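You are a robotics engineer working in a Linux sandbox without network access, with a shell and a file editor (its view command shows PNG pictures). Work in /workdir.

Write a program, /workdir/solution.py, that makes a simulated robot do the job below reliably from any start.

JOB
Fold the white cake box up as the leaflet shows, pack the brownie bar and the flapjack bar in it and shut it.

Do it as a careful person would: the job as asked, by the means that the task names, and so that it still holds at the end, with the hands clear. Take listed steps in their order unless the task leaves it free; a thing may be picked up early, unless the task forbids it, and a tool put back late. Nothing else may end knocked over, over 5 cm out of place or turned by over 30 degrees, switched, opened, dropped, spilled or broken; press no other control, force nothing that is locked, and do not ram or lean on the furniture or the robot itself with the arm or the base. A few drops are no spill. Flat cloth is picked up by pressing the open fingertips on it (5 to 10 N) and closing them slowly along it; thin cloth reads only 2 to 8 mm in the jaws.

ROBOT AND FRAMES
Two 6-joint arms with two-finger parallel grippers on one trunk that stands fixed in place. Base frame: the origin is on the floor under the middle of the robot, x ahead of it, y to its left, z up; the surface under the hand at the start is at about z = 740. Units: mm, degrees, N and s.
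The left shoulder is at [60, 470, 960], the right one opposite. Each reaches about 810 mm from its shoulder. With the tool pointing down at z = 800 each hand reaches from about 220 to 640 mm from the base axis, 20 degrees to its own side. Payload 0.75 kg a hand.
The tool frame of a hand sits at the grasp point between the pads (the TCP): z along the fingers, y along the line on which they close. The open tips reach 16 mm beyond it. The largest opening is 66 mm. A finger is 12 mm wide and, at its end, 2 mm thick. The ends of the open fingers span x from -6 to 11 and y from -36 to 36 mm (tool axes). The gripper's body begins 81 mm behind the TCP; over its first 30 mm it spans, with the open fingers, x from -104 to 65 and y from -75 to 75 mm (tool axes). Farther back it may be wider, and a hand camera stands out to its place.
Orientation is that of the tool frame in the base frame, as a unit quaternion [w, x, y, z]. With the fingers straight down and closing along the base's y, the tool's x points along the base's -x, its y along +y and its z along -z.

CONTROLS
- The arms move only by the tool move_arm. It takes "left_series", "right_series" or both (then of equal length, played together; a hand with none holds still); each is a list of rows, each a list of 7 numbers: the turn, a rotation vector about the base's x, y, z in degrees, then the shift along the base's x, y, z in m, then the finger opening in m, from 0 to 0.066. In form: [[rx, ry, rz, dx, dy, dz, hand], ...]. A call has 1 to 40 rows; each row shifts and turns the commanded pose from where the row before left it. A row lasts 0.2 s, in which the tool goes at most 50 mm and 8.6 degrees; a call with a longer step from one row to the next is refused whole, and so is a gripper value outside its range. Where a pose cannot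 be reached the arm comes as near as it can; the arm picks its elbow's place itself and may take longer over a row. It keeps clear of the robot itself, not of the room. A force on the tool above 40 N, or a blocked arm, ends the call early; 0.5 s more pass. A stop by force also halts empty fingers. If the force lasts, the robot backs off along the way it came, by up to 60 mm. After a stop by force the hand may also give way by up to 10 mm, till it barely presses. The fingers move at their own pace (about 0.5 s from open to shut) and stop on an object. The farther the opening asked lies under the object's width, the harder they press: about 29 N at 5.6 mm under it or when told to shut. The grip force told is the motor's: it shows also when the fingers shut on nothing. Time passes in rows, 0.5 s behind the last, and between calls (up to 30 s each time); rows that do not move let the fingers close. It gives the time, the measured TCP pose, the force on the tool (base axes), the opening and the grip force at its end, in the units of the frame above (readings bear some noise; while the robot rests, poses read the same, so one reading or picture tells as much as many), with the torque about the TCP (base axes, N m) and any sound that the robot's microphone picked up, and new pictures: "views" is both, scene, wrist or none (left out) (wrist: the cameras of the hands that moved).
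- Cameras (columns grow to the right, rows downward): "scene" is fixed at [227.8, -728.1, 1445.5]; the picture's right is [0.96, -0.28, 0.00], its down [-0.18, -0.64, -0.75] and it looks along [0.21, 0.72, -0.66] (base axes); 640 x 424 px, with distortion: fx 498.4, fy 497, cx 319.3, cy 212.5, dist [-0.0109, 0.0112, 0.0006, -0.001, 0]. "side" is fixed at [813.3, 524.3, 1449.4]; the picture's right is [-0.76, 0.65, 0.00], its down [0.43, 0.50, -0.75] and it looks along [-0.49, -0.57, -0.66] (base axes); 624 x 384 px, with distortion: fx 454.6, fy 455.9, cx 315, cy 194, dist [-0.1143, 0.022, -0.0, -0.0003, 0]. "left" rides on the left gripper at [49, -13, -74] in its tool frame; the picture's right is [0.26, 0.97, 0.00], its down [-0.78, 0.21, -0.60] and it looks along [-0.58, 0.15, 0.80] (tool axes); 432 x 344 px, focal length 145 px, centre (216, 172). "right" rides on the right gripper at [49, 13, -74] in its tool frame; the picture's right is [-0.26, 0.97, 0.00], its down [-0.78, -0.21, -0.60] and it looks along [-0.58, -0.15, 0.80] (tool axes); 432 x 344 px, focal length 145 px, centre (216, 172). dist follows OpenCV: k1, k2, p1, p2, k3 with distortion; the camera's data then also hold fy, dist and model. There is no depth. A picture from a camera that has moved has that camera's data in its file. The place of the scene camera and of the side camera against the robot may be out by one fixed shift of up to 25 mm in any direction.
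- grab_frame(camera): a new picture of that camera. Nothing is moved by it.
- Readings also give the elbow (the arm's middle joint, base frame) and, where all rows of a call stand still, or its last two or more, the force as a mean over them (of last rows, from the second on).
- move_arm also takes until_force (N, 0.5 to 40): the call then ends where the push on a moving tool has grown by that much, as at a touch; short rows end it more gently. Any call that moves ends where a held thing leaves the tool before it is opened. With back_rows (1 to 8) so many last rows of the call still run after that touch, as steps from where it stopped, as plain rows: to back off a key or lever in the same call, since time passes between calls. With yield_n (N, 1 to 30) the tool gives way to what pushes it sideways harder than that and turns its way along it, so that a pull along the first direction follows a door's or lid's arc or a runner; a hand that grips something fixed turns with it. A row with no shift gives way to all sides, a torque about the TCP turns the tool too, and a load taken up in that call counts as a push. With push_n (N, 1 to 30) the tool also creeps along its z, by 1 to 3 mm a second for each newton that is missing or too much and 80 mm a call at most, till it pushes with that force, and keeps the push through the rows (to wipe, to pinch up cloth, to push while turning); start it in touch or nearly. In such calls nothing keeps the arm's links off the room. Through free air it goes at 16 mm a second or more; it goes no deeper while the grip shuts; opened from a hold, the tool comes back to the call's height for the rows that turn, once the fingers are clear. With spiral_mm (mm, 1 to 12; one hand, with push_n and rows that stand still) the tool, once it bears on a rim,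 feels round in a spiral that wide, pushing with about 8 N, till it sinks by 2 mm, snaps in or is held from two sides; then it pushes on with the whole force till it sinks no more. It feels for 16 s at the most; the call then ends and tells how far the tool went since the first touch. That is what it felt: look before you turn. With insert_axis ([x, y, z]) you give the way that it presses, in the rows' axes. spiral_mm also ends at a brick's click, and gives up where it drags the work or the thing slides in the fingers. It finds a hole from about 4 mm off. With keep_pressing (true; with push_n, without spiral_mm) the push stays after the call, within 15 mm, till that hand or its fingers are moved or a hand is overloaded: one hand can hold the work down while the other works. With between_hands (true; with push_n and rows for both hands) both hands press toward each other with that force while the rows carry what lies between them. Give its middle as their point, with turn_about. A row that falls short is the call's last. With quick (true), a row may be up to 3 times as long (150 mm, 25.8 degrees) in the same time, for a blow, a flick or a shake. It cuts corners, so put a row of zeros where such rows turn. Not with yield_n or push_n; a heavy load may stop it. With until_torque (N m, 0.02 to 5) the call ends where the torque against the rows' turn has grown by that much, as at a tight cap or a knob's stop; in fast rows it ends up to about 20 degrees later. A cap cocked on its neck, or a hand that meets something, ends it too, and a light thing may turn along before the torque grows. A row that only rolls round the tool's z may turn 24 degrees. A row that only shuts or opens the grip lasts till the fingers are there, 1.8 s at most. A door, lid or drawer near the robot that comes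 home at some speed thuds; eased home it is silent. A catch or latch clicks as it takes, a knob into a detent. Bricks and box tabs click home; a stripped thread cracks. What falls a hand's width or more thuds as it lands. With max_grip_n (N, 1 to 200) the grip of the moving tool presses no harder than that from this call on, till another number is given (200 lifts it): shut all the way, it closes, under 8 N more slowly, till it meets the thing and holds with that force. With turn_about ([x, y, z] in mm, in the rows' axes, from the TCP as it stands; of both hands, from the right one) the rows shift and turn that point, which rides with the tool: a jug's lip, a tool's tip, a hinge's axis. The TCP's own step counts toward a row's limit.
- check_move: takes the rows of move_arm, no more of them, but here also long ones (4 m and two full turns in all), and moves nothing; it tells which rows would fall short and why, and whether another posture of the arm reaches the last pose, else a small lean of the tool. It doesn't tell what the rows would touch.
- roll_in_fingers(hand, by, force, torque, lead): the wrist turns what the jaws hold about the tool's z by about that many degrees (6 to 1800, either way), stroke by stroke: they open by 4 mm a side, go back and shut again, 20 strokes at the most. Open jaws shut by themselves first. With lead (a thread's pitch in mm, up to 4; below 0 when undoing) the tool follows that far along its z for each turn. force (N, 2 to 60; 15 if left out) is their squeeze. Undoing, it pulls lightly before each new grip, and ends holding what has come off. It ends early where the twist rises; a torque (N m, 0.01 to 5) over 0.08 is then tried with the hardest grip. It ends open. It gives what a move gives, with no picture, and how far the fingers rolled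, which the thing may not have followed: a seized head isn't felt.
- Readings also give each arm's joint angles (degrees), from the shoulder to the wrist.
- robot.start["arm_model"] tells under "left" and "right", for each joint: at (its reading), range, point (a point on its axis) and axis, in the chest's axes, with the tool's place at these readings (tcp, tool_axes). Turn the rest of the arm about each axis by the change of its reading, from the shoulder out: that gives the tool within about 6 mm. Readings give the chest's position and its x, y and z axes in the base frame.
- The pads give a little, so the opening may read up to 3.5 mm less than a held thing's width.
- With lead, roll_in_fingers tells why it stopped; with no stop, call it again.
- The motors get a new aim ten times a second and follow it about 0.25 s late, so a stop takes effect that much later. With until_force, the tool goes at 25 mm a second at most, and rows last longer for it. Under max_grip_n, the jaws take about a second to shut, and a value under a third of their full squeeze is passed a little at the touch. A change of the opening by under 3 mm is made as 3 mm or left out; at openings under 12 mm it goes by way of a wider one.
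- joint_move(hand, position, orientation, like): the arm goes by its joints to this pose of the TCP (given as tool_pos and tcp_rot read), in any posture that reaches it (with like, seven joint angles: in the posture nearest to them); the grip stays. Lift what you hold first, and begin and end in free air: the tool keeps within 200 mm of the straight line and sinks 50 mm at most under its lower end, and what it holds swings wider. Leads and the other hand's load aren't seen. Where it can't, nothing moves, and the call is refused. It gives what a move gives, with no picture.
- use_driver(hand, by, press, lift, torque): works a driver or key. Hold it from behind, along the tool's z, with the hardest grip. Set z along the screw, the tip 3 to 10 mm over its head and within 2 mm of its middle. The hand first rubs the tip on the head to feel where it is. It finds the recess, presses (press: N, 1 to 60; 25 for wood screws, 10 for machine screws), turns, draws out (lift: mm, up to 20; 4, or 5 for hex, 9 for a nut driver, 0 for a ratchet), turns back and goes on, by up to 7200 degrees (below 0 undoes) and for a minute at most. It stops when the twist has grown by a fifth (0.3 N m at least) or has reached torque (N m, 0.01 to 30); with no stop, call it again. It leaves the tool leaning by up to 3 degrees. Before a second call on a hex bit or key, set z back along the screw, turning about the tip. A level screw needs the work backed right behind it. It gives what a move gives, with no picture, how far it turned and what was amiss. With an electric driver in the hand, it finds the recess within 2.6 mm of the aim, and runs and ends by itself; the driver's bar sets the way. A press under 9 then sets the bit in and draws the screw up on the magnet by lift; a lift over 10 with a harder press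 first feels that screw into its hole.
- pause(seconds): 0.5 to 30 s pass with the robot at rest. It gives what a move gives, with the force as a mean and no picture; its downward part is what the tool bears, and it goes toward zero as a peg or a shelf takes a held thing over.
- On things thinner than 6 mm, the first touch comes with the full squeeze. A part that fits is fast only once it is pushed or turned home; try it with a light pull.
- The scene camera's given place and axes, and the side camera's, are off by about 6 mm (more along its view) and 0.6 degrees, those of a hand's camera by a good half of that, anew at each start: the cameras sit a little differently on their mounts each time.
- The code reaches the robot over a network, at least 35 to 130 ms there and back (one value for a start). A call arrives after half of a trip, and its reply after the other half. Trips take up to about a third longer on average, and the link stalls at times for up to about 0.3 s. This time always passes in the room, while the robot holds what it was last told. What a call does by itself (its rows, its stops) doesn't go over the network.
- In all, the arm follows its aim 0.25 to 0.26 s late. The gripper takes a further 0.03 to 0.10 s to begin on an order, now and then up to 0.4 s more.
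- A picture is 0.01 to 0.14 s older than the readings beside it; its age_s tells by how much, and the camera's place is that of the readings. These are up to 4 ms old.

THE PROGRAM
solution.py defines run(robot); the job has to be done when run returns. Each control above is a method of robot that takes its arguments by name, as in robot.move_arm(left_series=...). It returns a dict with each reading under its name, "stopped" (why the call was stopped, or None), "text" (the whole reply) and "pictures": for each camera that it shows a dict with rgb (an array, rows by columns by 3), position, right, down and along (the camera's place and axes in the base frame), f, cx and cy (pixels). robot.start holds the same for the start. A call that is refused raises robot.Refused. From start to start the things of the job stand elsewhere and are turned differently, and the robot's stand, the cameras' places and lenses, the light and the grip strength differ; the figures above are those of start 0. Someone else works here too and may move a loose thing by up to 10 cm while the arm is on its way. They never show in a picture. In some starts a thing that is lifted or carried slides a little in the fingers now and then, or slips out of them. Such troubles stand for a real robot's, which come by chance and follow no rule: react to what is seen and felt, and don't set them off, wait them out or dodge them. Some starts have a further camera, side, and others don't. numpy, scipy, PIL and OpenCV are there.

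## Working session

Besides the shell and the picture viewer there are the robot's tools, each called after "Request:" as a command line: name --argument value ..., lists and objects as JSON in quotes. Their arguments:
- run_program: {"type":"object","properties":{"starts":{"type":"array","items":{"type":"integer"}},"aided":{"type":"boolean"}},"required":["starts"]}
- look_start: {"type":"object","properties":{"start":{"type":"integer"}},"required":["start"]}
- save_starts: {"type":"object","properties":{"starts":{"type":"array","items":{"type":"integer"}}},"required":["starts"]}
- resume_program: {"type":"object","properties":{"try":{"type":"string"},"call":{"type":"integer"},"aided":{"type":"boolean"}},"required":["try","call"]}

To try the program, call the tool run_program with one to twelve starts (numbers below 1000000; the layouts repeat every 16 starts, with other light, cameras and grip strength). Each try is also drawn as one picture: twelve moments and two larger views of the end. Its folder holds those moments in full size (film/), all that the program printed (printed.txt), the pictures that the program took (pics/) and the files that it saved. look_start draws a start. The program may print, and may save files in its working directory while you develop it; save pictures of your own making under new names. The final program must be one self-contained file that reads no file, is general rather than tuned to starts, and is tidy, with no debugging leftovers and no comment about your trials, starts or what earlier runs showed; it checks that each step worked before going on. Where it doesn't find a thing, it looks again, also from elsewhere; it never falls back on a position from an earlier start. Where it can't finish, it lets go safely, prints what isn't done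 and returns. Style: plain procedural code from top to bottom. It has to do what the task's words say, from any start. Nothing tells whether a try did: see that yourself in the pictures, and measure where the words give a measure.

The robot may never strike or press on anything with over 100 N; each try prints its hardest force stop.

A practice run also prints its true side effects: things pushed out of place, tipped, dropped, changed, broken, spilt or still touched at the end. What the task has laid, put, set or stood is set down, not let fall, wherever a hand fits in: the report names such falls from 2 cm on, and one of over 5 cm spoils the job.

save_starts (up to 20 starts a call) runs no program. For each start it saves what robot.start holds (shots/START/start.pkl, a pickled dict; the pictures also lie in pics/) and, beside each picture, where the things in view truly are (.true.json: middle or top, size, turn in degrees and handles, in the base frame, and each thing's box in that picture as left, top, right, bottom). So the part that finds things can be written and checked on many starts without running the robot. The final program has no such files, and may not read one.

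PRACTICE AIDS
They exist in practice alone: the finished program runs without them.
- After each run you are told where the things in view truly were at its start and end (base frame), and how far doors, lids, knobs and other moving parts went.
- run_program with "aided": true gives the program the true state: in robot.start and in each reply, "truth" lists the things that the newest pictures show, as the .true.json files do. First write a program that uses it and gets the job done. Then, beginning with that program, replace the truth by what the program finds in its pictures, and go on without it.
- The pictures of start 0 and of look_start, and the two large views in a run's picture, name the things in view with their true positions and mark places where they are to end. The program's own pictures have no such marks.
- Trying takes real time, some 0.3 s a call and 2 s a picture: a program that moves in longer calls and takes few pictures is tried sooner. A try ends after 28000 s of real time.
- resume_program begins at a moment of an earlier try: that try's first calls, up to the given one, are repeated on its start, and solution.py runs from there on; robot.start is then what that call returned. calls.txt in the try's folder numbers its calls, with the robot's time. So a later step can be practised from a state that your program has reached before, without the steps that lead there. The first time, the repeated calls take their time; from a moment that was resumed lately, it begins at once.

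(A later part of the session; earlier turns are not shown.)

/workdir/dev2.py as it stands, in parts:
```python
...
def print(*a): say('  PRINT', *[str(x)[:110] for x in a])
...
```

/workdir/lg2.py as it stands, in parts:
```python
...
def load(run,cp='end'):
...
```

```bash
cd /workdir; sed -n 1,84p runs/118_start132/out.txt | cut -c1-170 | grep -E 'STEP|ear|LIFT'; cat t11.py; grep -h 'STEP 17' runs/*/out.txt | grep -o 'RBE=[0-9]*' | sort | uniq -c
```

```text
STEP 0 calibrate ok call 14 t=64 cpu=3 peak 25 l calibrate:767 | 
STEP 1 choose_places ok call 15 t=64 cpu=0 peak 0 l calibrate:767 |  [ 390. -100.    0.] [390. -10.   0.] [390. 100.   0.]
STEP 2 bring_blank ok call 82 t=171 cpu=3 peak 21 l bring_blank:988>clear_bars:951>carry_bar:900>set_down:864 | 
STEP 3 calibrate ok call 104 t=249 cpu=3 peak 30 l calibrate:767 | 
STEP 4 move_on sides ok call 108 t=258 cpu=0 peak 13 l move_on:1318>clear_bars:955>rest:753 | 
  LIFT RS True [2 w5 g8][-3 w2 g7] 
STEP 5 lift_flap RS ok call 124 t=283 cpu=0 peak 26 r lift_flap:1067 | RS=17
  LIFT LS True [1 w4 g4][-5 w0 g6] 
STEP 6 lift_flap LS ok call 140 t=306 cpu=0 peak 27 r lift_flap:1055 | LS=17
STEP 7 fold_flap RS ok call 162 t=350 cpu=1 peak 23 l fold_flap:1120>fold_over:1097>dwell:283 | 
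STEP 8 fold_flap LS ok call 176 t=377 cpu=0 peak 23 l fold_flap:1120>fold_over:1100 | 
  #197 ear LBE 90/92
STEP 9 fold_ear 1 -1 ok call 198 t=414 cpu=1 peak 27 l fold_ear:1142>hold:1023>bear:270 | LS=86 LBE=92
  #208 ear RBE 90/93
STEP 10 fold_ear -1 -1 ok call 209 t=438 cpu=0 peak 22 l fold_ear:1150>dwell:283 | RS=88 RBE=93
STEP 11 move_on FW ok call 232 t=481 cpu=1 peak 21 l move_on:1320>place_box:1308>draw_box:1295>hold:1023>bear:270 | 
  #251 ear LFE 85/87
STEP 12 fold_ear 1 1 ok call 252 t=520 cpu=1 peak 24 r fold_ear:1149>brush:257 | LFE=87
  #262 ear RFE 85/89
STEP 13 fold_ear -1 1 ok call 263 t=544 cpu=0 peak 25 r fold_ear:1152 | RFE=89
  LIFT IW True [1 w1 g6][-4 w-1 g6] 
STEP 14 lift_flap IW ok call 285 t=578 cpu=0 peak 30 l lift_flap:1067 | IW=9
  LIFT IW True [2 w1 g6][-1 w-2 g9] 
exec(open('lg2.py').read())
V=load(sys.argv[1]); rows=[]
for n in map(int,sys.argv[2:]):
    vs=[vs for m,vs in groups(V) if m==n][0]; nxt=[V[k] for k in sorted(V) if k[0]>n]
    state['folds']=(nxt or vs)[0]['folds']; state['box']=(nxt or vs)[0]['est']; print(state['box'],vs[0]['box'],vs[0]['ang'],{k:round(a) for k,a in state['folds'].items()})
    ims=[]
    for v in vs:
        ot=over_table(v,camera_pose(v))>0
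        v['rgb'][v['table']]*=[.6,1,.6]; v['rgb'][v['pale']&ot]*=[.8,.8,1]; im=draw(v,1.2); ims.append(np.pad(im,((0,520-im.shape[0]),(0,0),(0,0))))
    rows.append(np.hstack(ims))
cv2.imwrite('v/a.png',np.vstack(rows))
      1 RBE=75
      1 RBE=82
```

View /workdir/runs/118_start132/film.png

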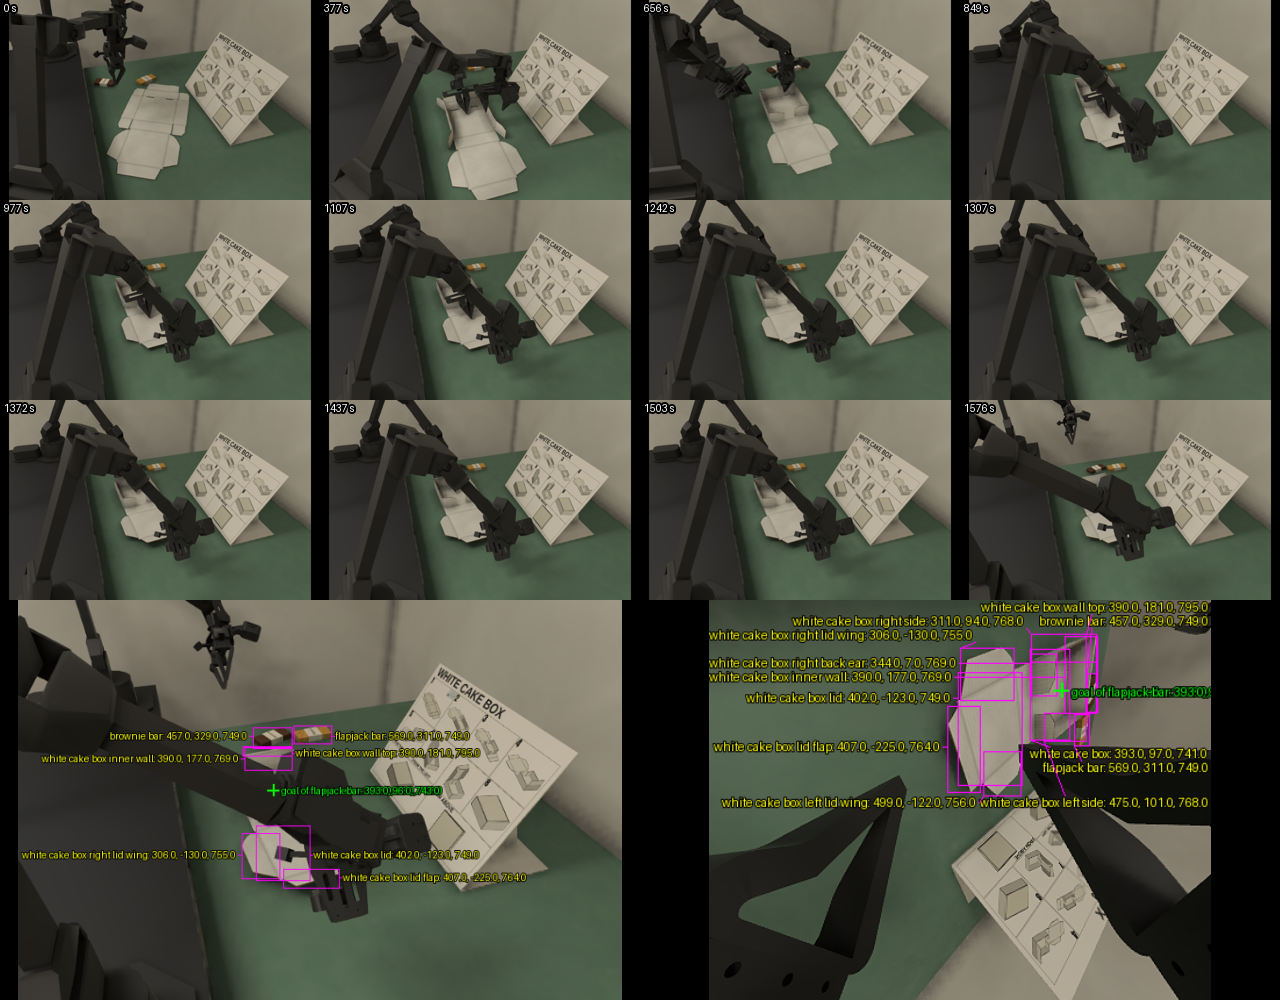

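```bash
cd /workdir; cat lg2.py; cat > tl.py <<'E'
import pickle,sys
SH={'right side':'RS','left side':'LS','right front ear':'RFE','left front ear':'LFE','right back ear':'RBE','left back ear':'LBE','front wall':'FW','wall top':'WT','inner wall':'IW','back wall':'BW','lid':'LID','right lid wing':'RW','left lid wing':'LW','lid flap':'LF'}
def angles(r):
    t=r.get('truth',[])
    if isinstance(t,dict): t=t['things']
    return {SH[n]:a['now'] for a in t for n in [a['name'].replace('white cake box ','')] if n in SH}
if __name__=='__main__':
    L=pickle.load(open(f'runs/{sys.argv[1]}/log.pkl','rb')); a,b=map(int,sys.argv[2:4])
    for n,r,q,box,folds,w in L:
        if a<=n<=b:
            A=angles(r); print(n,w[-50:],list(r['pictures']),{k:A.get(k) for k in sys.argv[4:]})
E
python3 tl.py 118_start132 205 440 RBE RS LBE LS
```

```text
# offline access to a run's log (new harness)
import pickle,sys,glob
exec(''.join(open(f).read() for f in sorted(glob.glob('/workdir/src/*.py'))))
np.set_printoptions(precision=1,suppress=True,linewidth=250)
exec('\n'.join(l for l in open('/workdir/dev2.py') if l.startswith(('SHORT','NAME'))))
def truth(r):
    t = r.get('truth', [])
    if isinstance(t, dict): t = t['things']
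    return {a['name'].replace('white cake box ', '').replace('white cake ', ''): a for a in t}
def load(run,cp='end'):
    state.clear(); state.update(pickle.load(open(f'/workdir/runs/{run}/cp_{cp}.pkl','rb'))[1]); V={}
    for n,r,q,b,f,w in pickle.load(open(f'/workdir/runs/{run}/log.pkl','rb')):
        for h in HANDS: state[h]['q']=q[h]
        t=truth(r); take_readings(r)
        for v in views_in(r):
            v.update(truth=t,est=b,folds=f,where=w,ang={s:t[k]['now'] for k,s in SHORT.items() if k in t})
            if 'box' in t: v['box']=np.r_[t['box']['centre'][:2],(t['box']['yaw']+360)%360-180]
            V[n,v['name']]=v
    return V
def groups(V):
    """Each look: call, views, and the pose and folds that the program had after it."""
    keys=sorted(V)
    for n,c in keys:
        if c=='scene' and (n+1,'left') in V and (n+2,'right') in V:
            nxt=[V[k] for k in keys if k[0]>n+2]
            yield n+2,[V[n,'scene'],V[n+1,'left'],V[n+2,'right']]
def draw(v,s=2):
    im=cv2.resize((255*(v['rgb']/255)**.7).astype('u1')[...,::-1].copy(),None,fx=s,fy=s)
    for n,(o,A) in folded(state['box'],state['folds']).items():
        for p in project(v,o+BORDERS[n][0]@A.T):
            if abs(p).max()<2000: cv2.circle(im,tuple(((p+.5)*s).astype(int).tolist()),1,(0,0,255),-1)
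    return im
208 fold_ear:1152 ['right'] {'RBE': 93.2, 'RS': 87.7, 'LBE': 92.4, 'LS': 86.3}
209  ['scene'] {'RBE': 93.2, 'RS': 87.7, 'LBE': 92.4, 'LS': 86.3}
212 move_on:1318>clear_bars:945>rest:753 ['scene', 'right', 'left'] {'RBE': 93.2, 'RS': 87.7, 'LBE': 92.4, 'LS': 86.3}
213 lear_bars:946>find_bar:832>overlook:823>travel:335 ['left'] {'RBE': 93.2, 'RS': 87.7, 'LBE': 92.4, 'LS': 86.3}
217 08>draw_box:1295>hold:1018>locate_box:791>look:758 ['scene'] {'RBE': 93.2, 'RS': 87.7, 'LBE': 92.4, 'LS': 86.3}
218 08>draw_box:1295>hold:1018>locate_box:791>look:758 ['left'] {'RBE': 93.2, 'RS': 87.7, 'LBE': 92.4, 'LS': 86.3}
219 08>draw_box:1295>hold:1018>locate_box:791>look:758 ['right'] {'RBE': 93.2, 'RS': 87.7, 'LBE': 92.4, 'LS': 86.3}
229 ove_on:1320>place_box:1312>locate_box:791>look:758 ['scene'] {'RBE': 92.9, 'RS': None, 'LBE': 92.2, 'LS': None}
230 ove_on:1320>place_box:1312>locate_box:791>look:758 ['left'] {'RBE': 92.9, 'RS': None, 'LBE': 92.2, 'LS': None}
231 ove_on:1320>place_box:1312>locate_box:791>look:758 ['right'] {'RBE': 92.9, 'RS': None, 'LBE': 92.2, 'LS': None}
232  ['scene'] {'RBE': 92.9, 'RS': None, 'LBE': 92.2, 'LS': None}
234 fold_ear:1142>hold:1018>locate_box:791>look:758 ['scene'] {'RBE': 92.9, 'RS': 87.7, 'LBE': 92.2, 'LS': 86.3}
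235 fold_ear:1142>hold:1018>locate_box:791>look:758 ['left'] {'RBE': 92.9, 'RS': 87.7, 'LBE': 92.2, 'LS': 86.3}
236 fold_ear:1142>hold:1018>locate_box:791>look:758 ['right'] {'RBE': 92.9, 'RS': 87.7, 'LBE': 92.2, 'LS': 86.3}
243 fold_ear:1144>locate_box:791>look:758 ['scene'] {'RBE': 85.9, 'RS': 88.5, 'LBE': 91.9, 'LS': 85.5}
244 fold_ear:1144>locate_box:791>look:758 ['left'] {'RBE': 85.9, 'RS': 88.5, 'LBE': 91.9, 'LS': 85.5}
245 fold_ear:1144>locate_box:791>look:758 ['right'] {'RBE': 85.9, 'RS': 88.5, 'LBE': 91.9, 'LS': 85.5}
251 fold_ear:1152 ['left'] {'RBE': 85.9, 'RS': 88.5, 'LBE': 91.9, 'LS': 84.9}
252  ['scene'] {'RBE': 85.9, 'RS': 88.5, 'LBE': 91.9, 'LS': 84.9}
254 fold_ear:1144>locate_box:791>look:758 ['scene'] {'RBE': 85.9, 'RS': 88.5, 'LBE': 91.9, 'LS': 84.9}
255 fold_ear:1144>locate_box:791>look:758 ['left'] {'RBE': 85.9, 'RS': 88.5, 'LBE': 91.9, 'LS': 84.9}
256 fold_ear:1144>locate_box:791>look:758 ['right'] {'RBE': 85.9, 'RS': 88.5, 'LBE': 91.9, 'LS': 84.9}
262 fold_ear:1152 ['left'] {'RBE': 85.9, 'RS': 87.8, 'LBE': 91.9, 'LS': 84.9}
263  ['scene'] {'RBE': 85.9, 'RS': 87.8, 'LBE': 91.9, 'LS': 84.9}
265 lift_flap:1051>locate_box:791>look:758 ['scene'] {'RBE': 85.9, 'RS': 87.8, 'LBE': 91.9, 'LS': 84.9}
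266 lift_flap:1051>locate_box:791>look:758 ['left'] {'RBE': 85.9, 'RS': 87.8, 'LBE': 91.9, 'LS': 84.9}
267 lift_flap:1051>locate_box:791>look:758 ['right'] {'RBE': 85.9, 'RS': 87.8, 'LBE': 91.9, 'LS': 84.9}
285  ['scene'] {'RBE': 85.9, 'RS': 87.9, 'LBE': 91.9, 'LS': 85.5}
287 lift_flap:1051>locate_box:791>look:758 ['scene'] {'RBE': 85.9, 'RS': 87.9, 'LBE': 91.9, 'LS': 85.5}
288 lift_flap:1051>locate_box:791>look:758 ['left'] {'RBE': 85.9, 'RS': 87.9, 'LBE': 91.9, 'LS': 85.5}
289 lift_flap:1051>locate_box:791>look:758 ['right'] {'RBE': 85.9, 'RS': 87.9, 'LBE': 91.9, 'LS': 85.5}
298  ['scene'] {'RBE': 85.9, 'RS': 87.9, 'LBE': 91.8, 'LS': 85.5}
299 raise_front:1168>locate_box:791>look:758 ['scene'] {'RBE': 85.9, 'RS': 87.9, 'LBE': 91.8, 'LS': 85.5}
300 raise_front:1168>locate_box:791>look:758 ['left'] {'RBE': 85.9, 'RS': 87.9, 'LBE': 91.8, 'LS': 85.5}
301 raise_front:1168>locate_box:791>look:758 ['right'] {'RBE': 85.9, 'RS': 87.9, 'LBE': 91.8, 'LS': 85.5}
308 raise_front:1180>locate_box:791>look:758 ['scene'] {'RBE': 85.9, 'RS': 87.9, 'LBE': 91.8, 'LS': 85.5}
309 raise_front:1180>locate_box:791>look:758 ['left'] {'RBE': 85.9, 'RS': 87.9, 'LBE': 91.8, 'LS': 85.5}
310 raise_front:1180>locate_box:791>look:758 ['right'] {'RBE': 85.9, 'RS': 87.9, 'LBE': 91.8, 'LS': 85.5}
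311  ['scene'] {'RBE': 85.9, 'RS': 87.9, 'LBE': 91.8, 'LS': 85.5}
348 roll_front:1211>locate_box:791>look:758 ['scene'] {'RBE': 79.7, 'RS': None, 'LBE': 90.8, 'LS': None}
349 roll_front:1211>locate_box:791>look:758 ['left'] {'RBE': 79.7, 'RS': None, 'LBE': 90.8, 'LS': None}
350 roll_front:1211>locate_box:791>look:758 ['right'] {'RBE': 79.7, 'RS': None, 'LBE': 90.8, 'LS': None}
351  ['scene'] {'RBE': 79.7, 'RS': None, 'LBE': 90.8, 'LS': None}
352 move_on:1318>clear_bars:945>rest:753 ['scene', 'right', 'left'] {'RBE': 79.7, 'RS': None, 'LBE': 90.8, 'LS': None}
353 lear_bars:946>find_bar:832>overlook:823>travel:335 ['left'] {'RBE': 79.7, 'RS': None, 'LBE': 90.8, 'LS': None}
357 t_box:1284>take_front:1274>locate_box:791>look:758 ['scene'] {'RBE': 79.7, 'RS': 89.1, 'LBE': 90.8, 'LS': 89.1}
358 t_box:1284>take_front:1274>locate_box:791>look:758 ['left'] {'RBE': 79.7, 'RS': 89.1, 'LBE': 90.8, 'LS': 89.1}
359 t_box:1284>take_front:1274>locate_box:791>look:758 ['right'] {'RBE': 79.7, 'RS': 89.1, 'LBE': 90.8, 'LS': 89.1}
372 ove_on:1320>place_box:1312>locate_box:791>look:758 ['scene'] {'RBE': 79.7, 'RS': 89.1, 'LBE': None, 'LS': 89.1}
373 ove_on:1320>place_box:1312>locate_box:791>look:758 ['left'] {'RBE': 79.7, 'RS': 89.1, 'LBE': None, 'LS': 89.1}
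374 ove_on:1320>place_box:1312>locate_box:791>look:758 ['right'] {'RBE': 79.7, 'RS': 89.1, 'LBE': None, 'LS': 89.1}
375  ['scene'] {'RBE': 79.7, 'RS': 89.1, 'LBE': None, 'LS': 89.1}
378 lift_flap:1051>locate_box:791>look:758 ['scene'] {'RBE': 79.7, 'RS': 89.1, 'LBE': 90.8, 'LS': None}
379 lift_flap:1051>locate_box:791>look:758 ['left'] {'RBE': 79.7, 'RS': 89.1, 'LBE': 90.8, 'LS': None}
380 lift_flap:1051>locate_box:791>look:758 ['right'] {'RBE': 79.7, 'RS': 89.1, 'LBE': 90.8, 'LS': None}
391  ['scene'] {'RBE': 79.7, 'RS': None, 'LBE': 90.8, 'LS': None}
394 lift_flap:1051>locate_box:791>look:758 ['scene'] {'RBE': 79.7, 'RS': None, 'LBE': 90.8, 'LS': None}
395 lift_flap:1051>locate_box:791>look:758 ['left'] {'RBE': 79.7, 'RS': None, 'LBE': 90.8, 'LS': None}
396 lift_flap:1051>locate_box:791>look:758 ['right'] {'RBE': 79.7, 'RS': None, 'LBE': 90.8, 'LS': None}
403  ['scene'] {'RBE': 79.7, 'RS': None, 'LBE': 90.8, 'LS': None}
406 lift_flap:1051>locate_box:791>look:758 ['scene'] {'RBE': 79.7, 'RS': None, 'LBE': 90.8, 'LS': None}
407 lift_flap:1051>locate_box:791>look:758 ['left'] {'RBE': 79.7, 'RS': None, 'LBE': 90.8, 'LS': None}
408 lift_flap:1051>locate_box:791>look:758 ['right'] {'RBE': 79.7, 'RS': None, 'LBE': 90.8, 'LS': None}
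415  ['scene'] {'RBE': 79.7, 'RS': None, 'LBE': 90.8, 'LS': None}
417 raise_back:1345>hold:1018>locate_box:791>look:758 ['scene'] {'RBE': 79.7, 'RS': 89.1, 'LBE': 90.8, 'LS': 89.1}
418 raise_back:1345>hold:1018>locate_box:791>look:758 ['left'] {'RBE': 79.7, 'RS': 89.1, 'LBE': 90.8, 'LS': 89.1}
419 raise_back:1345>hold:1018>locate_box:791>look:758 ['right'] {'RBE': 79.7, 'RS': 89.1, 'LBE': 90.8, 'LS': 89.1}
436 raise_back:1350>locate_box:791>look:758 ['scene'] {'RBE': 80.8, 'RS': 88.8, 'LBE': 90.8, 'LS': 89.1}
437 raise_back:1350>locate_box:791>look:758 ['left'] {'RBE': 80.8, 'RS': 88.8, 'LBE': 90.8, 'LS': 89.1}
438 raise_back:1350>locate_box:791>look:758 ['right'] {'RBE': 80.8, 'RS': 88.8, 'LBE': 90.8, 'LS': 89.1}
```

```bash
cd /workdir; cat > tl2.py <<'E'
import glob,pickle,sys
from tl import angles
for d in sorted(glob.glob('runs/088_*')+glob.glob('runs/095_*')+glob.glob('runs/097_*')+glob.glob('runs/107_*')+glob.glob('runs/118_*')):
    try: L=pickle.load(open(d+'/log.pkl','rb'))
    except Exception as e: print(d,e); continue
    out=[]
    for k in ('RBE','LBE'):
        last=None; s=''
        for n,r,q,box,folds,w in L:
            a=angles(r).get(k)
            if a is None: continue
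            if 'raise_back' in w and 'hold' not in w: break
            if a>60 and (last is None or abs(a-last)>1.2): s+=f' {a:.0f}@{w.split(":")[0][:9]}{n}'; last=a
        out.append(k+s)
    print(d[5:],' | '.join(out))
E
python3 tl2.py; ls runs/118_start132/pics | head -80 | tr '\n' ' '
```

```text
088_start100 RBE 94@fold_ear204 86@fold_ear239 | LBE 95@fold_ear193 90@fold_ear239
088_start101 RBE 94@fold_ear193 87@fold_ear227 86@fold_ear246 | LBE 94@fold_ear182 92@fold_ear227
088_start102 RBE 91@fold_ear255 85@fold_ear288 | LBE 95@fold_ear244 91@fold_ear288 89@roll_fron366
088_start103 RBE 88@find_box_206 92@find_box_230 96@fold_ear251 | LBE 94@fold_ear191 89@fold_ear285
088_start96 RBE 92@fold_ear184 86@fold_ear217 | LBE 95@fold_ear173 92@fold_ear217
088_start97 RBE 93@fold_ear188 89@fold_ear223 | LBE 96@fold_ear177
088_start98 RBE 92@fold_ear204 86@fold_ear240 | LBE 96@fold_ear193
088_start99 RBE 93@fold_ear204 86@fold_ear240 | LBE 93@fold_ear193
095_start104 RBE 93@fold_ear212 88@fold_ear246 | LBE 95@fold_ear201 90@fold_ear246
095_start105 RBE 94@fold_ear200 86@fold_ear235 | LBE 94@fold_ear189 90@fold_ear235
095_start106 RBE 93@fold_ear182 87@fold_ear215 | LBE 94@fold_ear171
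095_start107 RBE 95@fold_ear204 94@move_on226 91@fold_ear248 90@272 81@find_box_331 | LBE 95@fold_ear193 91@fold_ear240 90@272 88@roll_fron369
095_start108 RBE 94@fold_ear207 87@fold_ear240 | LBE 94@fold_ear196 88@fold_ear240
095_start109 RBE 93@fold_ear224 88@fold_ear260 86@fold_ear279 | LBE 96@fold_ear213 92@fold_ear260
095_start110 RBE 93@fold_ear223 85@fold_ear256 | LBE 93@fold_ear212
095_start111 RBE | LBE
097_start111 RBE 93@fold_ear183 86@fold_ear217 84@fold_ear236 | LBE 93@fold_ear172 89@fold_ear217
097_start112 RBE 93@fold_ear182 87@fold_ear215 | LBE 92@fold_ear171 86@fold_ear215
097_start113 RBE 93@fold_ear190 87@fold_ear224 | LBE 93@fold_ear179 89@fold_ear224
097_start114 RBE 97@fold_ear209 104@fold_ear243 107@fold_ear251 97@fold_ear262 | LBE 96@fold_ear197 103@fold_ear243 105@fold_ear251 111@fold_ear262 96@roll_fron344
097_start115 RBE 94@fold_ear202 90@fold_ear236 | LBE 94@fold_ear191 88@fold_ear236 87@roll_fron323
097_start116 RBE 93@fold_ear202 88@fold_ear237 87@fold_ear256 | LBE 94@fold_ear191
097_start117 RBE 93@fold_ear181 90@roll_fron317 | LBE 94@fold_ear170 88@fold_ear216
097_start118 RBE 93@fold_ear241 87@fold_ear276 85@roll_fron363 | LBE 94@fold_ear230
107_start119 RBE 93@fold_ear202 87@fold_ear237 | LBE 94@fold_ear191
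107_start120 RBE 93@fold_ear202 91@fold_ear238 | LBE 94@fold_ear191 92@fold_ear238 91@fold_ear246 88@raise_fro292 87@roll_fron321
107_start121 RBE 94@fold_ear216 87@fold_ear252 | LBE 95@fold_ear205 93@fold_ear252
107_start122 RBE 93@fold_ear184 88@fold_ear219 | LBE 95@fold_ear173 90@fold_ear219
107_start123 RBE 94@fold_ear213 90@fold_ear248 86@fold_ear267 84@place_box394 82@find_box_725 | LBE 95@fold_ear202 87@fold_ear248 86@place_box531
107_start124 RBE 94@fold_ear209 89@fold_ear245 | LBE 96@fold_ear198 90@fold_ear245
107_start125 RBE 93@fold_ear201 87@fold_ear236 | LBE 95@fold_ear190
107_start126 RBE 93@fold_ear203 87@fold_ear237 | LBE 95@fold_ear192
118_start127 RBE 92@fold_ear298 85@fold_ear332 84@roll_fron423 | LBE 96@fold_ear287
118_start128 RBE 93@fold_ear206 85@fold_ear240 | LBE 94@fold_ear195 93@fold_ear240 91@roll_fron320
118_start129 RBE 93@fold_ear196 | LBE 96@fold_ear185 88@fold_ear230 86@roll_fron319
118_start130 RBE 94@fold_ear207 88@fold_ear241 86@fold_ear260 | LBE 94@fold_ear196 89@fold_ear241 88@roll_fron325
118_start131 RBE 94@fold_ear198 87@fold_ear233 86@fold_ear252 | LBE 94@fold_ear187 89@fold_ear233 88@roll_fron320
118_start132 RBE 93@fold_ear208 86@fold_ear243 80@roll_fron348 | LBE 92@fold_ear197 91@roll_fron348
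118_start133 RBE 94@fold_ear183 | LBE 94@fold_ear172 93@fold_ear217 90@fold_ear225
118_start134 RBE 96@fold_ear405 93@roll_fron535 | LBE 93@fold_ear337 86@fold_ear441 84@roll_fron535
000_left.json 000_left.png 000_right.json 000_right.png 000_scene.json 000_scene.png 000_side.json 000_side.png 001_left.json 001_left.png 001_right.json 001_right.png 001_scene.json 001_scene.png 002_left.json 002_left.png 003_left.json 003_left.png 005_left.json 005_left.png 007_left.json 007_left.png 008_left.json 008_left.png 010_left.json 010_left.png 011_right.json 011_right.png 013_right.json 013_right.png 015_right.json 015_right.png 017_right.json 017_right.png 018_right.json 018_right.png 020_right.json 020_right.png 021_scene.json 021_scene.png 022_scene.json 022_scene.png 023_left.json 023_left.png 023_right.json 023_right.png 023_scene.json 023_scene.png 024_left.json 024_left.png 028_left.json 028_left.png 040_left.json 040_left.png 040_right.json 040_right.png 040_scene.json 040_scene.png 041_left.json 041_left.png 045_left.json 045_left.png 058_left.json 058_left.png 058_right.json 058_right.png 058_scene.json 058_scene.png 059_left.json 059_left.png 061_scene.json 061_scene.png 062_left.json 062_left.png 063_right.json 063_right.png 067_scene.json 067_scene.png 068_left.json 068_left.png 
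```

```bash
cd /workdir; sed -n 1,32p runs/118_start127/out.txt | cut -c1-200; echo; sed -n 1,95p runs/118_start134/out.txt | cut -c1-170 | grep -v ' bar '
```

```text
  #13 bar brownie 0.41 [325. 178. 170.] true [321.0, 173.0, 749.0] 171.00 0
  #13 bar flapjack 0.53 [589. 157. 150.] true [585.0, 151.0, 749.0] 150.00 0
STEP 0 calibrate ok call 14 t=64 cpu=2 peak 28 l calibrate:767 | 
STEP 1 choose_places ok call 15 t=64 cpu=0 peak 0 l calibrate:767 |  [ 390. -100.    0.] [390. -10.   0.] [390. 100.   0.]
  #16 bar brownie 0.39 [325. 179. 170.] true [321.0, 173.0, 749.0] 171.00 0
  #17 bar brownie 0.71 [324. 178. 170.] true [321.0, 173.0, 749.0] 171.00 0
  #17 bar flapjack 0.54 [590. 156. 150.] true [585.0, 151.0, 749.0] 150.00 0
  #18 bar flapjack 0.75 [589. 158. 150.] true [585.0, 151.0, 749.0] 150.00 0
  plan ('left', array([324., 178., 350.]), array([445., 315.,  90.]), (0, 0))
  #21 bar brownie 0.67 [325. 178. 170.] true [321.0, 173.0, 749.0] 171.00 0
  #24 grip carry_bar:897 38.90 2.00
  #31 bar brownie 0.49 [445. 314.  94.] true [441.0, 309.0, 749.0] 90.00 0
  #32 bar brownie 0.65 [444. 315.  90.] true [441.0, 309.0, 749.0] 90.00 0
  #32 bar flapjack 0.54 [589. 157. 150.] true [585.0, 151.0, 749.0] 150.00 0
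  #33 bar flapjack 0.76 [589. 158. 150.] true [585.0, 151.0, 749.0] 150.00 0
  plan ('left', array([444., 315.,  90.]), array([445., 315.,  90.]), (0, 0))
  plan ('left', array([589., 158., 330.]), array([550., 360.,  90.]), (0.12, 0))
  #36 bar flapjack 0.69 [589. 159. 150.] true [585.0, 151.0, 749.0] 150.00 0
  #39 grip carry_bar:897 46.40 2.20
  STOP 40 bring_blank:988>clear_bars:951>carry_bar:900>set_down:864 stopped in row 5 (left hand): the held thing left the tool; the commanded pose is now the measu [-19.  11.   0.] [-1. -1. -1.]
  PRINT Cut short: stopped in row 5 (left hand): the held thing left the tool; the commanded pose is now the measured one
  #42 grip back_off:1488 0.00 0.10
  SEARCH [453.9 -87.    2.4] -> [453.9 -91.    2.4]
  RETRY bring_blank 1
  #50 bar brownie 0.50 [446. 314.  94.] true [441.0, 309.0, 749.0] 90.00 0
  #51 bar brownie 0.66 [443. 315.  90.] true [441.0, 309.0, 749.0] 90.00 0
  #51 bar flapjack 0.55 [592. 156. 152.] true [587.0, 149.0, 749.0] 151.00 0
  plan ('left', array([443., 315.,  90.]), array([445., 315.,  90.]), (0, 0))
  plan ('left', array([592., 156., 332.]), array([550., 360.,  90.]), (0.12, 0))
  #54 bar flapjack 0.71 [592. 157. 152.] true [587.0, 149.0, 749.0] 151.00 0
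  #59 grip carry_bar:897 55.40 2.50
  #62 bar brownie 0.51 [445. 316.  94.] true [441.0, 309.0, 749.0] 90.00 0

STEP 0 calibrate ok call 14 t=64 cpu=2 peak 21 l calibrate:767 | 
STEP 1 choose_places ok call 15 t=64 cpu=0 peak 0 l calibrate:767 |  [390. -70.   0.] [390. -15.   0.] [400.  90.   0.]
  plan ('left', array([365.,   8.,  94.]), array([535., 240.,  60.]), (0, 0))
  #23 grip carry_bar:897 44.20 2.50
  plan ('left', array([533., 241.,  62.]), array([535., 240.,  60.]), (0, 0))
  plan ('left', array([529., -23.,  72.]), array([580., 135.,  90.]), (0, 0.85))
  plan ('left', array([462.,  -1.,  74.]), array([580., 135.,  90.]), (0, 0.3))
  #41 grip carry_bar:897 0.00 10.90
  plan ('left', array([533., 241.,  62.]), array([535., 240.,  60.]), (0, 0))
  plan ('left', array([529., -23.,  72.]), array([580., 135.,  90.]), (0, 0.85))
  plan ('left', array([463.,   0.,  72.]), array([580., 135.,  90.]), (0, 0.3))
  plan ('left', array([528., -20.,  74.]), array([580., 135.,  90.]), (0, 0.85))
  plan ('left', array([462.,  -1.,  74.]), array([580., 135.,  90.]), (0, 0.3))
  #61 grip carry_bar:897 0.00 0.10
  plan ('left', array([533., 241.,  62.]), array([535., 240.,  60.]), (0, 0))
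  plan ('left', array([529., -23.,  72.]), array([580., 135.,  90.]), (0, 0.85))
  plan ('left', array([462.,  -1.,  74.]), array([580., 135.,  90.]), (0, 0.3))
  #76 grip carry_bar:897 0.00 0.00
  plan ('left', array([533., 241.,  62.]), array([535., 240.,  60.]), (0, 0))
  plan ('left', array([529., -23.,  72.]), array([580., 135.,  90.]), (0, 0.85))
  #87 grip carry_bar:897 44.50 4.00
  plan ('left', array([533., 241.,  62.]), array([520., 240.,  60.]), (0, 0))
  plan ('left', array([579., 134.,  90.]), array([580., 135.,  90.]), (0, 0.3))
  #99 located [ 423.  -279.7  -38.5] dbox [-3.  -3.3 -0.5] bare 0.000 | 
  #103 located [ 423.1 -279.4  -38.4] dbox [-3.1 -3.6 -0.6] bare 0.000 | 
  #111 located [ 404.2 -134.9  -31.4] dbox [-3.2 -4.1 -0.6] bare 0.001 | 
  RETRY bring_blank 1
  plan ('left', array([533., 241.,  62.]), array([520., 240.,  60.]), (0, 0))
  plan ('left', array([579., 133.,  90.]), array([580., 135.,  90.]), (0, 0.3))
  #118 located [ 404.  -134.7  -31.4] dbox [-3.  -4.3 -0.6] bare 0.001 | 
  #123 located [ 404.  -134.6  -31.4] dbox [-3.  -4.4 -0.6] bare 0.000 | 
  STOP 126 bring_blank:998>slide:981 stopped in row 5 (right hand): the force on the tool passed its limit at 40 N (the readings are [-15.  14.   4.] [ 5.  3. -0.]
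  PRINT Cut short: stopped in row 5 (right hand): the force on the tool passed its limit at 40 N (the readings are from after the
  #128 grip back_off:1488 0.00 22.10
  #130 grip back_off:1488 0.00 0.10
  SEARCH [ 404.  -134.6  -31.4] -> [ 400.  -130.6  -29. ]
  RETRY bring_blank 2
  plan ('left', array([533., 241.,  62.]), array([520., 240.,  60.]), (0, 0))
  plan ('left', array([579., 133.,  90.]), array([580., 135.,  90.]), (0, 0.3))
  #142 located [ 403.3 -130.2  -29.8] dbox [-2.3 -3.8 -0.2] bare 0.000 | 
  #147 located [ 403.5 -129.7  -29.8] dbox [-2.5 -4.3 -0.2] bare 0.002 | 
  STOP 150 bring_blank:998>slide:981 stopped in row 9 (right hand): the force on the tool passed its limit at 40 N (the readings are [-11.  10.   5.] [11.  6.  0.]
  PRINT Cut short: stopped in row 9 (right hand): the force on the tool passed its limit at 40 N (the readings are from after the
  #152 grip back_off:1488 0.00 19.80
  #154 grip back_off:1488 0.00 0.00
  SEARCH [ 403.5 -129.7  -29.8] -> [ 403.5 -101.7  -19. ]
  RETRY bring_blank 3
  plan ('left', array([533., 241.,  62.]), array([520., 240.,  60.]), (0, 0))
  plan ('left', array([579., 134.,  90.]), array([580., 135.,  90.]), (0, 0.3))
  #166 located [ 404.9 -100.9  -19.3] dbox [-2.9 -3.1 -0.7] bare 0.000 | 
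  #171 located [ 404.9 -100.5  -19.2] dbox [-2.9 -3.5 -0.8] bare 0.000 | 
  STOP 174 bring_blank:998>slide:981 stopped in row 12 (right hand): the force on the tool passed its limit at 40 N (the readings ar [-9.  6.  3.] [12.  1. -0.]
  PRINT Cut short: stopped in row 12 (right hand): the force on the tool passed its limit at 40 N (the readings are from after th
```

```bash
cd /workdir; cat src/3bars.py src/5run.py
```

```text
# ---------------------------------------------------------------- poses and looks

DOWN, ALONG_X, ALONG_Y = np.array([0, 0, -1.0]), np.array([1.0, 0, 0]), np.array([0, 1.0, 0])
BARS = ("brownie", "flapjack")
# Fingertips, finger direction and closing direction of the right hand's calibration poses.
SURVEY = [((330, -180, 90), (0.2, 0.8, -1), (0, 1, 0)), ((420, -220, 130), (-0.5, 0.7, -1), (1, 0, 0)),
          ((400, -80, 100), (0, 0, -1), (1, 0, 0)), ((330, 20, 90), (0.4, -0.2, -1), (1, 1, 0)),
          ((370, -160, 100), (-0.5, -0.5, -1), (-1, 0, 0)), ((420, -80, 160), (-0.5, 0.7, -1), (-1, -1, 0)),
          ((380, 20, 160), (0.6, 0.4, -1), (-1, -1, 0)), ((350, -190, 160), (0.6, -0.6, -1), (-1, -1, 0)),
          ((330, -280, 230), (0, 0.15, -1), (0, 1, 0))]
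# For each part of the work: the place of the box at which the arms reach best, the span of y in which they still
# reach, and the points of the box frame that need bare table under them (the card's corners, the hands' low parts).
FRONT_END = [(135, 144), (79, 202), (0, 215)]
LID_END = [(-135, -144), (-122, -279), (122, -279), (-61, -348), (61, -348)]
WORK = {"sides": ((390, -100), (-140, -70), FRONT_END + LID_END + [(170, -55), (175, -222), (165, -305)]),
        "front": ((390, -10), (-30, 20), FRONT_END + LID_END + [(175, 222)]),
        "lid": ((390, 100), (75, 120), LID_END + [(-55, 70), (55, 70), (160, -268), (0, -480)])}


def at(tip, z, y, opening=0.0, finger=0, on=None):
    """A waypoint with the fingertips (or the one on this side of the jaws) at a point of the box frame."""
    origin, axes = place_of(state["box"] if on is None else on)
    R = axes @ frame(z, np.asarray(y, float))
    return origin + axes @ tip - R @ (TIP + [0, finger * opening / 2, 0]), R, opening


def mirrored(hand, tip, z, y):
    """A pose given for the right hand, as it is for this hand."""
    flip = np.array([1, 1 if hand == "right" else -1, 1])
    return flip * tip, flip * z, flip * y * flip[1]


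def drawn_back(hand):
    """Waypoints that draw the fingers back the way they point."""
    p, R = state[hand]["goal"]
    return [(p + [0, 0, 8], R, None), (p + [0, 0, 30] - 60 * R[:, 2], R, None)]


def let_go(hand):
    """If the fingertips press on something, take the push off them and draw them back."""
    if state[hand]["push"].any():
        bear(hand, np.zeros(3))
        move(**{hand: drawn_back(hand)}, step=12)


def rest(*hands, **options):
    """Take hands up and aside, where their cameras overlook the table."""
    ways = {}
    for hand in hands:
        let_go(hand)
        up = raised(state[hand]["goal"], 130)
        ways[hand] = [up] + swing(hand, at(*mirrored(hand, (340, -340, 175), (0, 0.85, -1), ALONG_Y), 66, on=BASE), up)
    return move(**ways, step=35, degrees=8, **options)


def look():
    return [view for camera in ("scene", *HANDS)
            for view in views_in(take_readings(state["robot"].grab_frame(camera=camera)))]


def calibrate(poses):
    """Find the flat blank, the errors of the arms and cameras from pictures of it, and the bare table round it."""
    overview, views = views_in(rest(*HANDS, views="both")), []
    for hand in HANDS:
        for pose in poses:
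            way = swing(hand, at(*mirrored(hand, *pose), 66, on=(0, -30, 0)))
            views += views_in(move(**{hand: way}, step=35, degrees=8, views="wrist"))
        overview += views_in(rest(hand, views="wrist"))
    state["box"] = search_blank(overview + views)[1]
    fit_box(overview, (20, 14, 9, 5), calibrate=True)
    agreeing = fit_box(overview + views, (20, 14, 9, 5, 3, 3), calibrate=True)
    for hand in HANDS:
        state[hand]["goal"] = true_pose(state[hand], state[hand]["q"])
    bars = [search_bar(overview, name) for name in BARS]
    map_table(overview + views, [to_base(state["box"], corners) for _, _, corners in PANELS.values()]
              + [to_base(pose, BAR_OUTLINE) for score, pose in bars if score > 0.3])
    return np.sum(agreeing < 25) <= len(agreeing) // 5


def choose_places():
    """Settle where the box is to lie for each part of the work."""
    for part, (best, (low, high), points) in WORK.items():
        places = np.array(list(itertools.product(range(best[0], best[0] + 16, 5), range(low, high + 1, 5))))
        lacking = np.maximum(10 - room_at(places[:, None] + np.array(points)), 0)
        state[part] = np.array([*places[np.argmin((lacking ** 2).sum(1) + 0.1 * ((places - best) ** 2).sum(1))], 0.0])
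    return True


def locate_box(*creases):
    """Look where the box lies and how a chain of creases stands; returns the first one's angle."""
    views = look()
    if creases:
        read_creases(views, creases)
    fit_box(views, (14, 8, 4, 3), creases)
    # The right camera sees a raised lid from below, where it takes on the table's colour.
    card, table = cover_of(views[:2] if "back" in state["folds"] else views, [state["box"]])
    if table / (card + table + 0.02) > 0.11 + 0.02 * state["attempt"]:
        raise Failed("the box isn't where it was")
    return state["folds"][creases[0]] if creases else None


def find_box_again():
    """Search for the box round its last place, and keep the pose that more of its edges agree with."""
    views, fits = look(), []
    for state["box"] in (state["box"], search_box(views)):
        fits.append((fit_box(views, (14, 8, 4, 3)).sum(), *state["box"]))
    state["box"] = np.array(max(fits)[1:])


def lies_at(pose, within, degrees):
    return np.all(np.abs(state["box"] - pose) < [within, within, degrees])


# ---------------------------------------------------------------- the bars

BAR_GRIP = 3.5      # N, well under what dents cake


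def overlook(point):
    """A picture from the left hand, as nearly over this point as it reaches with ease."""
    shoulder = state["left"]["point"][1][:2]
    tip = shoulder + (point[:2] - shoulder) * min(0.95, 560 / np.linalg.norm(point[:2] - shoulder))
    return views_in(travel("left", at((*tip, 130), (0.1, -0.15, -1), ALONG_Y, 66, on=BASE), 130, views="wrist"))


def find_bar(name, views):
    """Pose of a bar, from these pictures if they show it clearly, or else from over the likely places."""
    score, pose = search_bar(views, name)
    for point in (pose, state["box"], (350, 300), (550, 250), (500, 0)):
        if score > 0.55:
            break
        score, pose = max((score, pose), search_bar(overlook(np.array(point)), name), key=lambda match: match[0])
    if score < 0.4:
        raise Failed("the %s bar isn't seen" % name)
    return pose


def over_bar(pose, height, lean, opening=66):
    """Waypoint of a hand across a bar, with a lean across and along it."""
    return at((0, 0, height), (lean[0], -lean[1], -1), ALONG_X, opening, on=pose)


def plan_carry(pose, goals):
    """The hand, the way round and the lean with which a bar and one of the goals are reached."""
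    for hand, across, along in itertools.product(HANDS, (0, 0.12, -0.12), (0, 0.3, 0.55, 0.85)):
        def rolls(places):
            found = [(place, [posture(hand, over_bar(place, height, (across, along))) for height in (5, 75)])
                     for place in places]
            return [(abs(q[0][5] - 0.5), place) for place, q in found if all(a is not None and a[2] > 0.4 for a in q)]

        ends = [rolls([place + [0, 0, half] for place in places for half in (0, 180)]) for places in ([pose], goals)]
        if all(ends):
            return (hand, *(min(end, key=lambda option: option[0])[1] for end in ends), (across, along))
    return None


def holds_bar(hand):
    return 34 < state[hand]["width"] < 50


def set_down(hand, goal, lean, height, floor):
    """Carry the bar in the fingers to a pose at this height, and lower it onto what lies there."""
    up = raised(state[hand]["goal"], height)
    move(**{hand: [up] + [raised(step, height) for step in swing(hand, over_bar(goal, height, lean, 0), up)]}, step=20)
    settle(hand, within=2)
    if not holds_bar(hand):
        raise Failed("a bar slipped out of the fingers")
    move(**{hand: over_bar(goal, 4 + floor, lean, 0)}, step=6, free=False)


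def carry_bar(name, pose, goals, floor=0.0, height=15.0):
    """Pick a bar up lightly and set it down at a goal.

    One that is out of reach is only drawn nearer, and nothing is done if it isn't found under the hand."""
    for _ in range(4):
        plan = plan_carry(pose, goals)
        if plan is None:
            fetch_bar(pose)
            return
        hand, pose, goal, lean = plan
        hover = over_bar(pose, 36, lean)
        if np.linalg.norm(hover[0] - state[hand]["goal"][0]) > 40:
            rest(HANDS[hand == "left"])
            travel(hand, hover, 90)
        score, seen = search_bar(views_in(move(**{hand: swing(hand, hover)}, views="wrist")), name, pose)
        if score < 0.4:
            return
        seen[2] = pose[2] + (seen[2] - pose[2] + 90) % 180 - 90
        shift, pose = np.abs(seen - pose), seen
        if shift.max() < 8:
            break
    else:
        return
    move(**{hand: over_bar(pose, 28, lean)})
    settle(hand, within=2)
    move(**{hand: over_bar(pose, 5, lean)}, step=8)
    grip(hand, 0, BAR_GRIP)
    if holds_bar(hand):
        try:
            set_down(hand, goal, lean, height, floor)
        except Failed:
            if holds_bar(hand):
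                set_down(hand, pose, lean, height, 0)
            raise
    grip(hand, 55 if floor else 66)
    move(**{hand: raised(state[hand]["goal"], 80)}, step=12)


def fetch_bar(pose):
    """Draw a bar that is too far off to be gripped toward the left arm, with the fingertips lightly on its near end."""
    shoulder = np.array([*state["left"]["point"][1][:2], TABLE])
    spot = min((to_base(pose, (0, end, 0)) - shoulder for end in (-37, 37)), key=np.linalg.norm)
    away, far = unit(spot), np.linalg.norm(spot)

    def fingers(distance, height, press=0.0):
        z = DOWN + np.interp(distance, (560, 680, 720, 745), (0.3, 0.7, 1.0, 1.3)) * away
        return *at((*(shoulder + distance * away)[:2], height), z, np.cross(away, DOWN), on=BASE), press * DOWN

    rest("right")
    travel("left", fingers(far, 45), 110)
    move(left=fingers(far, 28))
    settle("left", within=2)
    pull = [fingers(far - way, BAR[2], min(4.0, 2.0 + 0.5 * state["attempt"])) for way in range(0, 91, 15)]
    move(left=[fingers(far, BAR[2])] + pull + [fingers(far - 90, 45)], step=5, free=False)


def hindrance(poses, other, margin):
    """For each pose of a bar, how far it reaches into the work's room, toward the other bar or off the bare table."""
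    corners = np.array([to_base(pose, BAR_OUTLINE) for pose in poses])
    depth = 0
    for box, across, ahead in ((state["box"], 160, 225), (state["front"], 190, 285)):
        local = from_base(box, corners)
        depth = np.maximum(depth, np.minimum(across - np.abs(local[..., 0]), ahead - local[..., 1]).max(1) + margin)
    if not margin:
        return depth
    crowding = np.maximum(115 - np.linalg.norm(poses[:, :2] - other[:2], axis=1), 0)
    return depth + 3 * crowding + 3 * np.maximum(15 - room_at(corners).min(1), 0)


def clear_bars():
    """Put the bars that lie where the box is worked on aside, and bring far ones within reach."""
    spots = np.array(list(itertools.product(range(280, 641, 15), range(60, 401, 15), (90, 60, 120, 30, 150))), float)
    spots = spots[np.abs(np.linalg.norm(spots[:, :2] - state["left"]["point"][1][:2], axis=1) - 450) < 170]
    for _ in range(6):
        views = views_in(rest(*HANDS, views="both"))
        bars = {name: find_bar(name, views) for name in BARS}
        for name, other in (BARS, BARS[::-1]):
            costs = hindrance(spots, bars[other], 12)
            best = np.argsort(costs + np.linalg.norm((spots - [450, 320, 90]) * [0.03, 0.03, 0.02], axis=1))[:3]
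            if hindrance([bars[name]], bars[other], 0)[0] > costs[best].max() or not plan_carry(bars[name], spots[best]):
                carry_bar(name, bars[name], spots[best])
                break
        else:
            break
    rest(*HANDS)


# ---------------------------------------------------------------- sliding the flat blank

def slide(goal, spots):
    """Press the shut fingers on spots of the card and slide it to a pose."""
    leans = {"left": (0.1, -0.45, -1), "right": (0, 0.1, -1)}

    def fingers(pose, height, force=(0, 0, 0)):
        return {hand: (*at((*to_base(pose, (*spot, 0))[:2], height), leans[hand], ALONG_Y, on=BASE), force)
                for hand, spot in spots.items()}

    start = state["box"].copy()
    for hand, pose in fingers(start, 30).items():
        travel(hand, pose)
    locate_box()
    start = state["box"].copy()
    move(**fingers(start, 12), step=8)
    move(**fingers(start, 2), step=5, free=False)
    # A short way is lost in the joints' give, so it is made longer by a detour.
    middle = (start + goal) / 2 + [0, 25 * (np.linalg.norm((goal - start)[:2]) < 40), 0]
    path = [fingers(start, 2, 14 * DOWN)]
    for a, b in ((start, middle), (middle, goal)):
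        count = int(np.abs((b - a) / [12, 12, 3]).max()) + 2
        path += [fingers(pose, 2, 6 * unit([*(b - a)[:2], 0]) + 14 * DOWN) for pose in np.linspace(a, b, count)[1:]]
    move(**{hand: [poses[hand] for poses in path + [fingers(goal, 3), fingers(goal, 12)]] for hand in spots}, free=False)
    state["box"] = goal.copy()
    move(**fingers(goal, 70), step=15)


def bring_blank():
    """Slide the flat blank to its first work place, with the bars out of its way."""
    clear_bars()
    locate_box()
    if not lies_at(state["sides"], 10, 3):
        box = state["box"]
        spots = [(0, y) for y in range(165, -286, -15) if to_base(box, (0, y, 0))[0] > min(285, box[0] - 1)]
        way, shoulder = np.linspace(box, state["sides"], 21), state["left"]["point"][1]
        beyond = np.array([np.linalg.norm((to_base(pose, (*spots[0], 0)) - shoulder)[:2]) - 645 for pose in way])
        if beyond[0] > 0:
            slide(box + [*unit((state["sides"] - box)[:2]) * (beyond[0] + 30), 0], {"right": (0, 0)})
        else:
            slide(way[beyond <= 0][-1], {"left": spots[0], "right": spots[-1]})
        rest(*HANDS)
        locate_box()
    return lies_at(state["sides"], 10 + state["attempt"], 3 + 0.4 * state["attempt"])


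# ---------------------------------------------------------------- the job

ATTEMPTS = 12
# Each part of the job with its steps; a step looks first, acts, and returns whether it has worked.
JOB = [("finding the flat box", [(calibrate, SURVEY[::2]), (choose_places,)]),
       ("sliding it to where both hands reach it", [(bring_blank,), (calibrate, SURVEY), (move_on, "sides")]),
       ("raising its sides", [(step, ("side", side)) for step in (lift_flap, fold_flap) for side in (-1, 1)]),
       ("folding its ears in", [(fold_ear, 1, -1), (fold_ear, -1, -1), (move_on, "front"),
                                (fold_ear, 1, 1), (fold_ear, -1, 1)]),
       ("raising its front wall", [(lift_flap, "inner"), (lift_flap, "inner"), (raise_front,)]),
       ("locking its inner wall", [(roll_front,)]),
       ("raising its back wall", [(move_on, "lid"), (lift_flap, ("wing", -1)), (lift_flap, ("wing", 1)),
                                  (lift_flap, "flap"), (raise_back,)]),
       ("folding the lid's wings and flap", [(fold_flap, ("wing", -1)), (fold_flap, ("wing", 1)), (fold_flap, "flap"),
                                             (stand_lid,)]),
       ("packing the brownie bar", [(pack, "brownie", 22)]),
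       ("packing the flapjack bar", [(pack, "flapjack", -40)]),
       ("shutting the box", [(shut,)])]


def back_off():
    """Let go of whatever the fingers touch, and take both hands out of the way."""
    for _ in range(3):
        try:
            low = [hand for hand in HANDS if tip_of(hand)[2] < TABLE + 200]
            for hand in low:
                bear(hand, np.zeros(3))
                grip(hand, min(66, state[hand]["width"] + 15) if state[hand]["width"] > 2 else 0)
            if low:
                move(**{hand: drawn_back(hand) for hand in low}, step=12)
            rest(*HANDS)
            return
        except (Failed, state["robot"].Refused) as trouble:
            print("Backing off:", trouble)


def carry_out(step, *arguments):
    """Repeat a step till it has worked; back off whenever it is cut short, and put the box back if it was pushed away."""
    state["firmness"] = 1.0
    for state["attempt"] in range(ATTEMPTS):
        try:
            if state["part"]:
                place_box(12)
            if step(*arguments):
                return True
        except (Failed, state["robot"].Refused) as trouble:
            print("Cut short:", trouble)
            back_off()
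            if "sides" in state:
                find_box_again()
    return False


def run(robot):
    set_up(robot)
    for index, (_, steps) in enumerate(JOB):
        if not all(carry_out(*step) for step in steps):
            back_off()
            print("Not done: " + ", ".join(part for part, _ in JOB[index:]) + ".")
            return
    print("The box is folded, packed and shut.")
```

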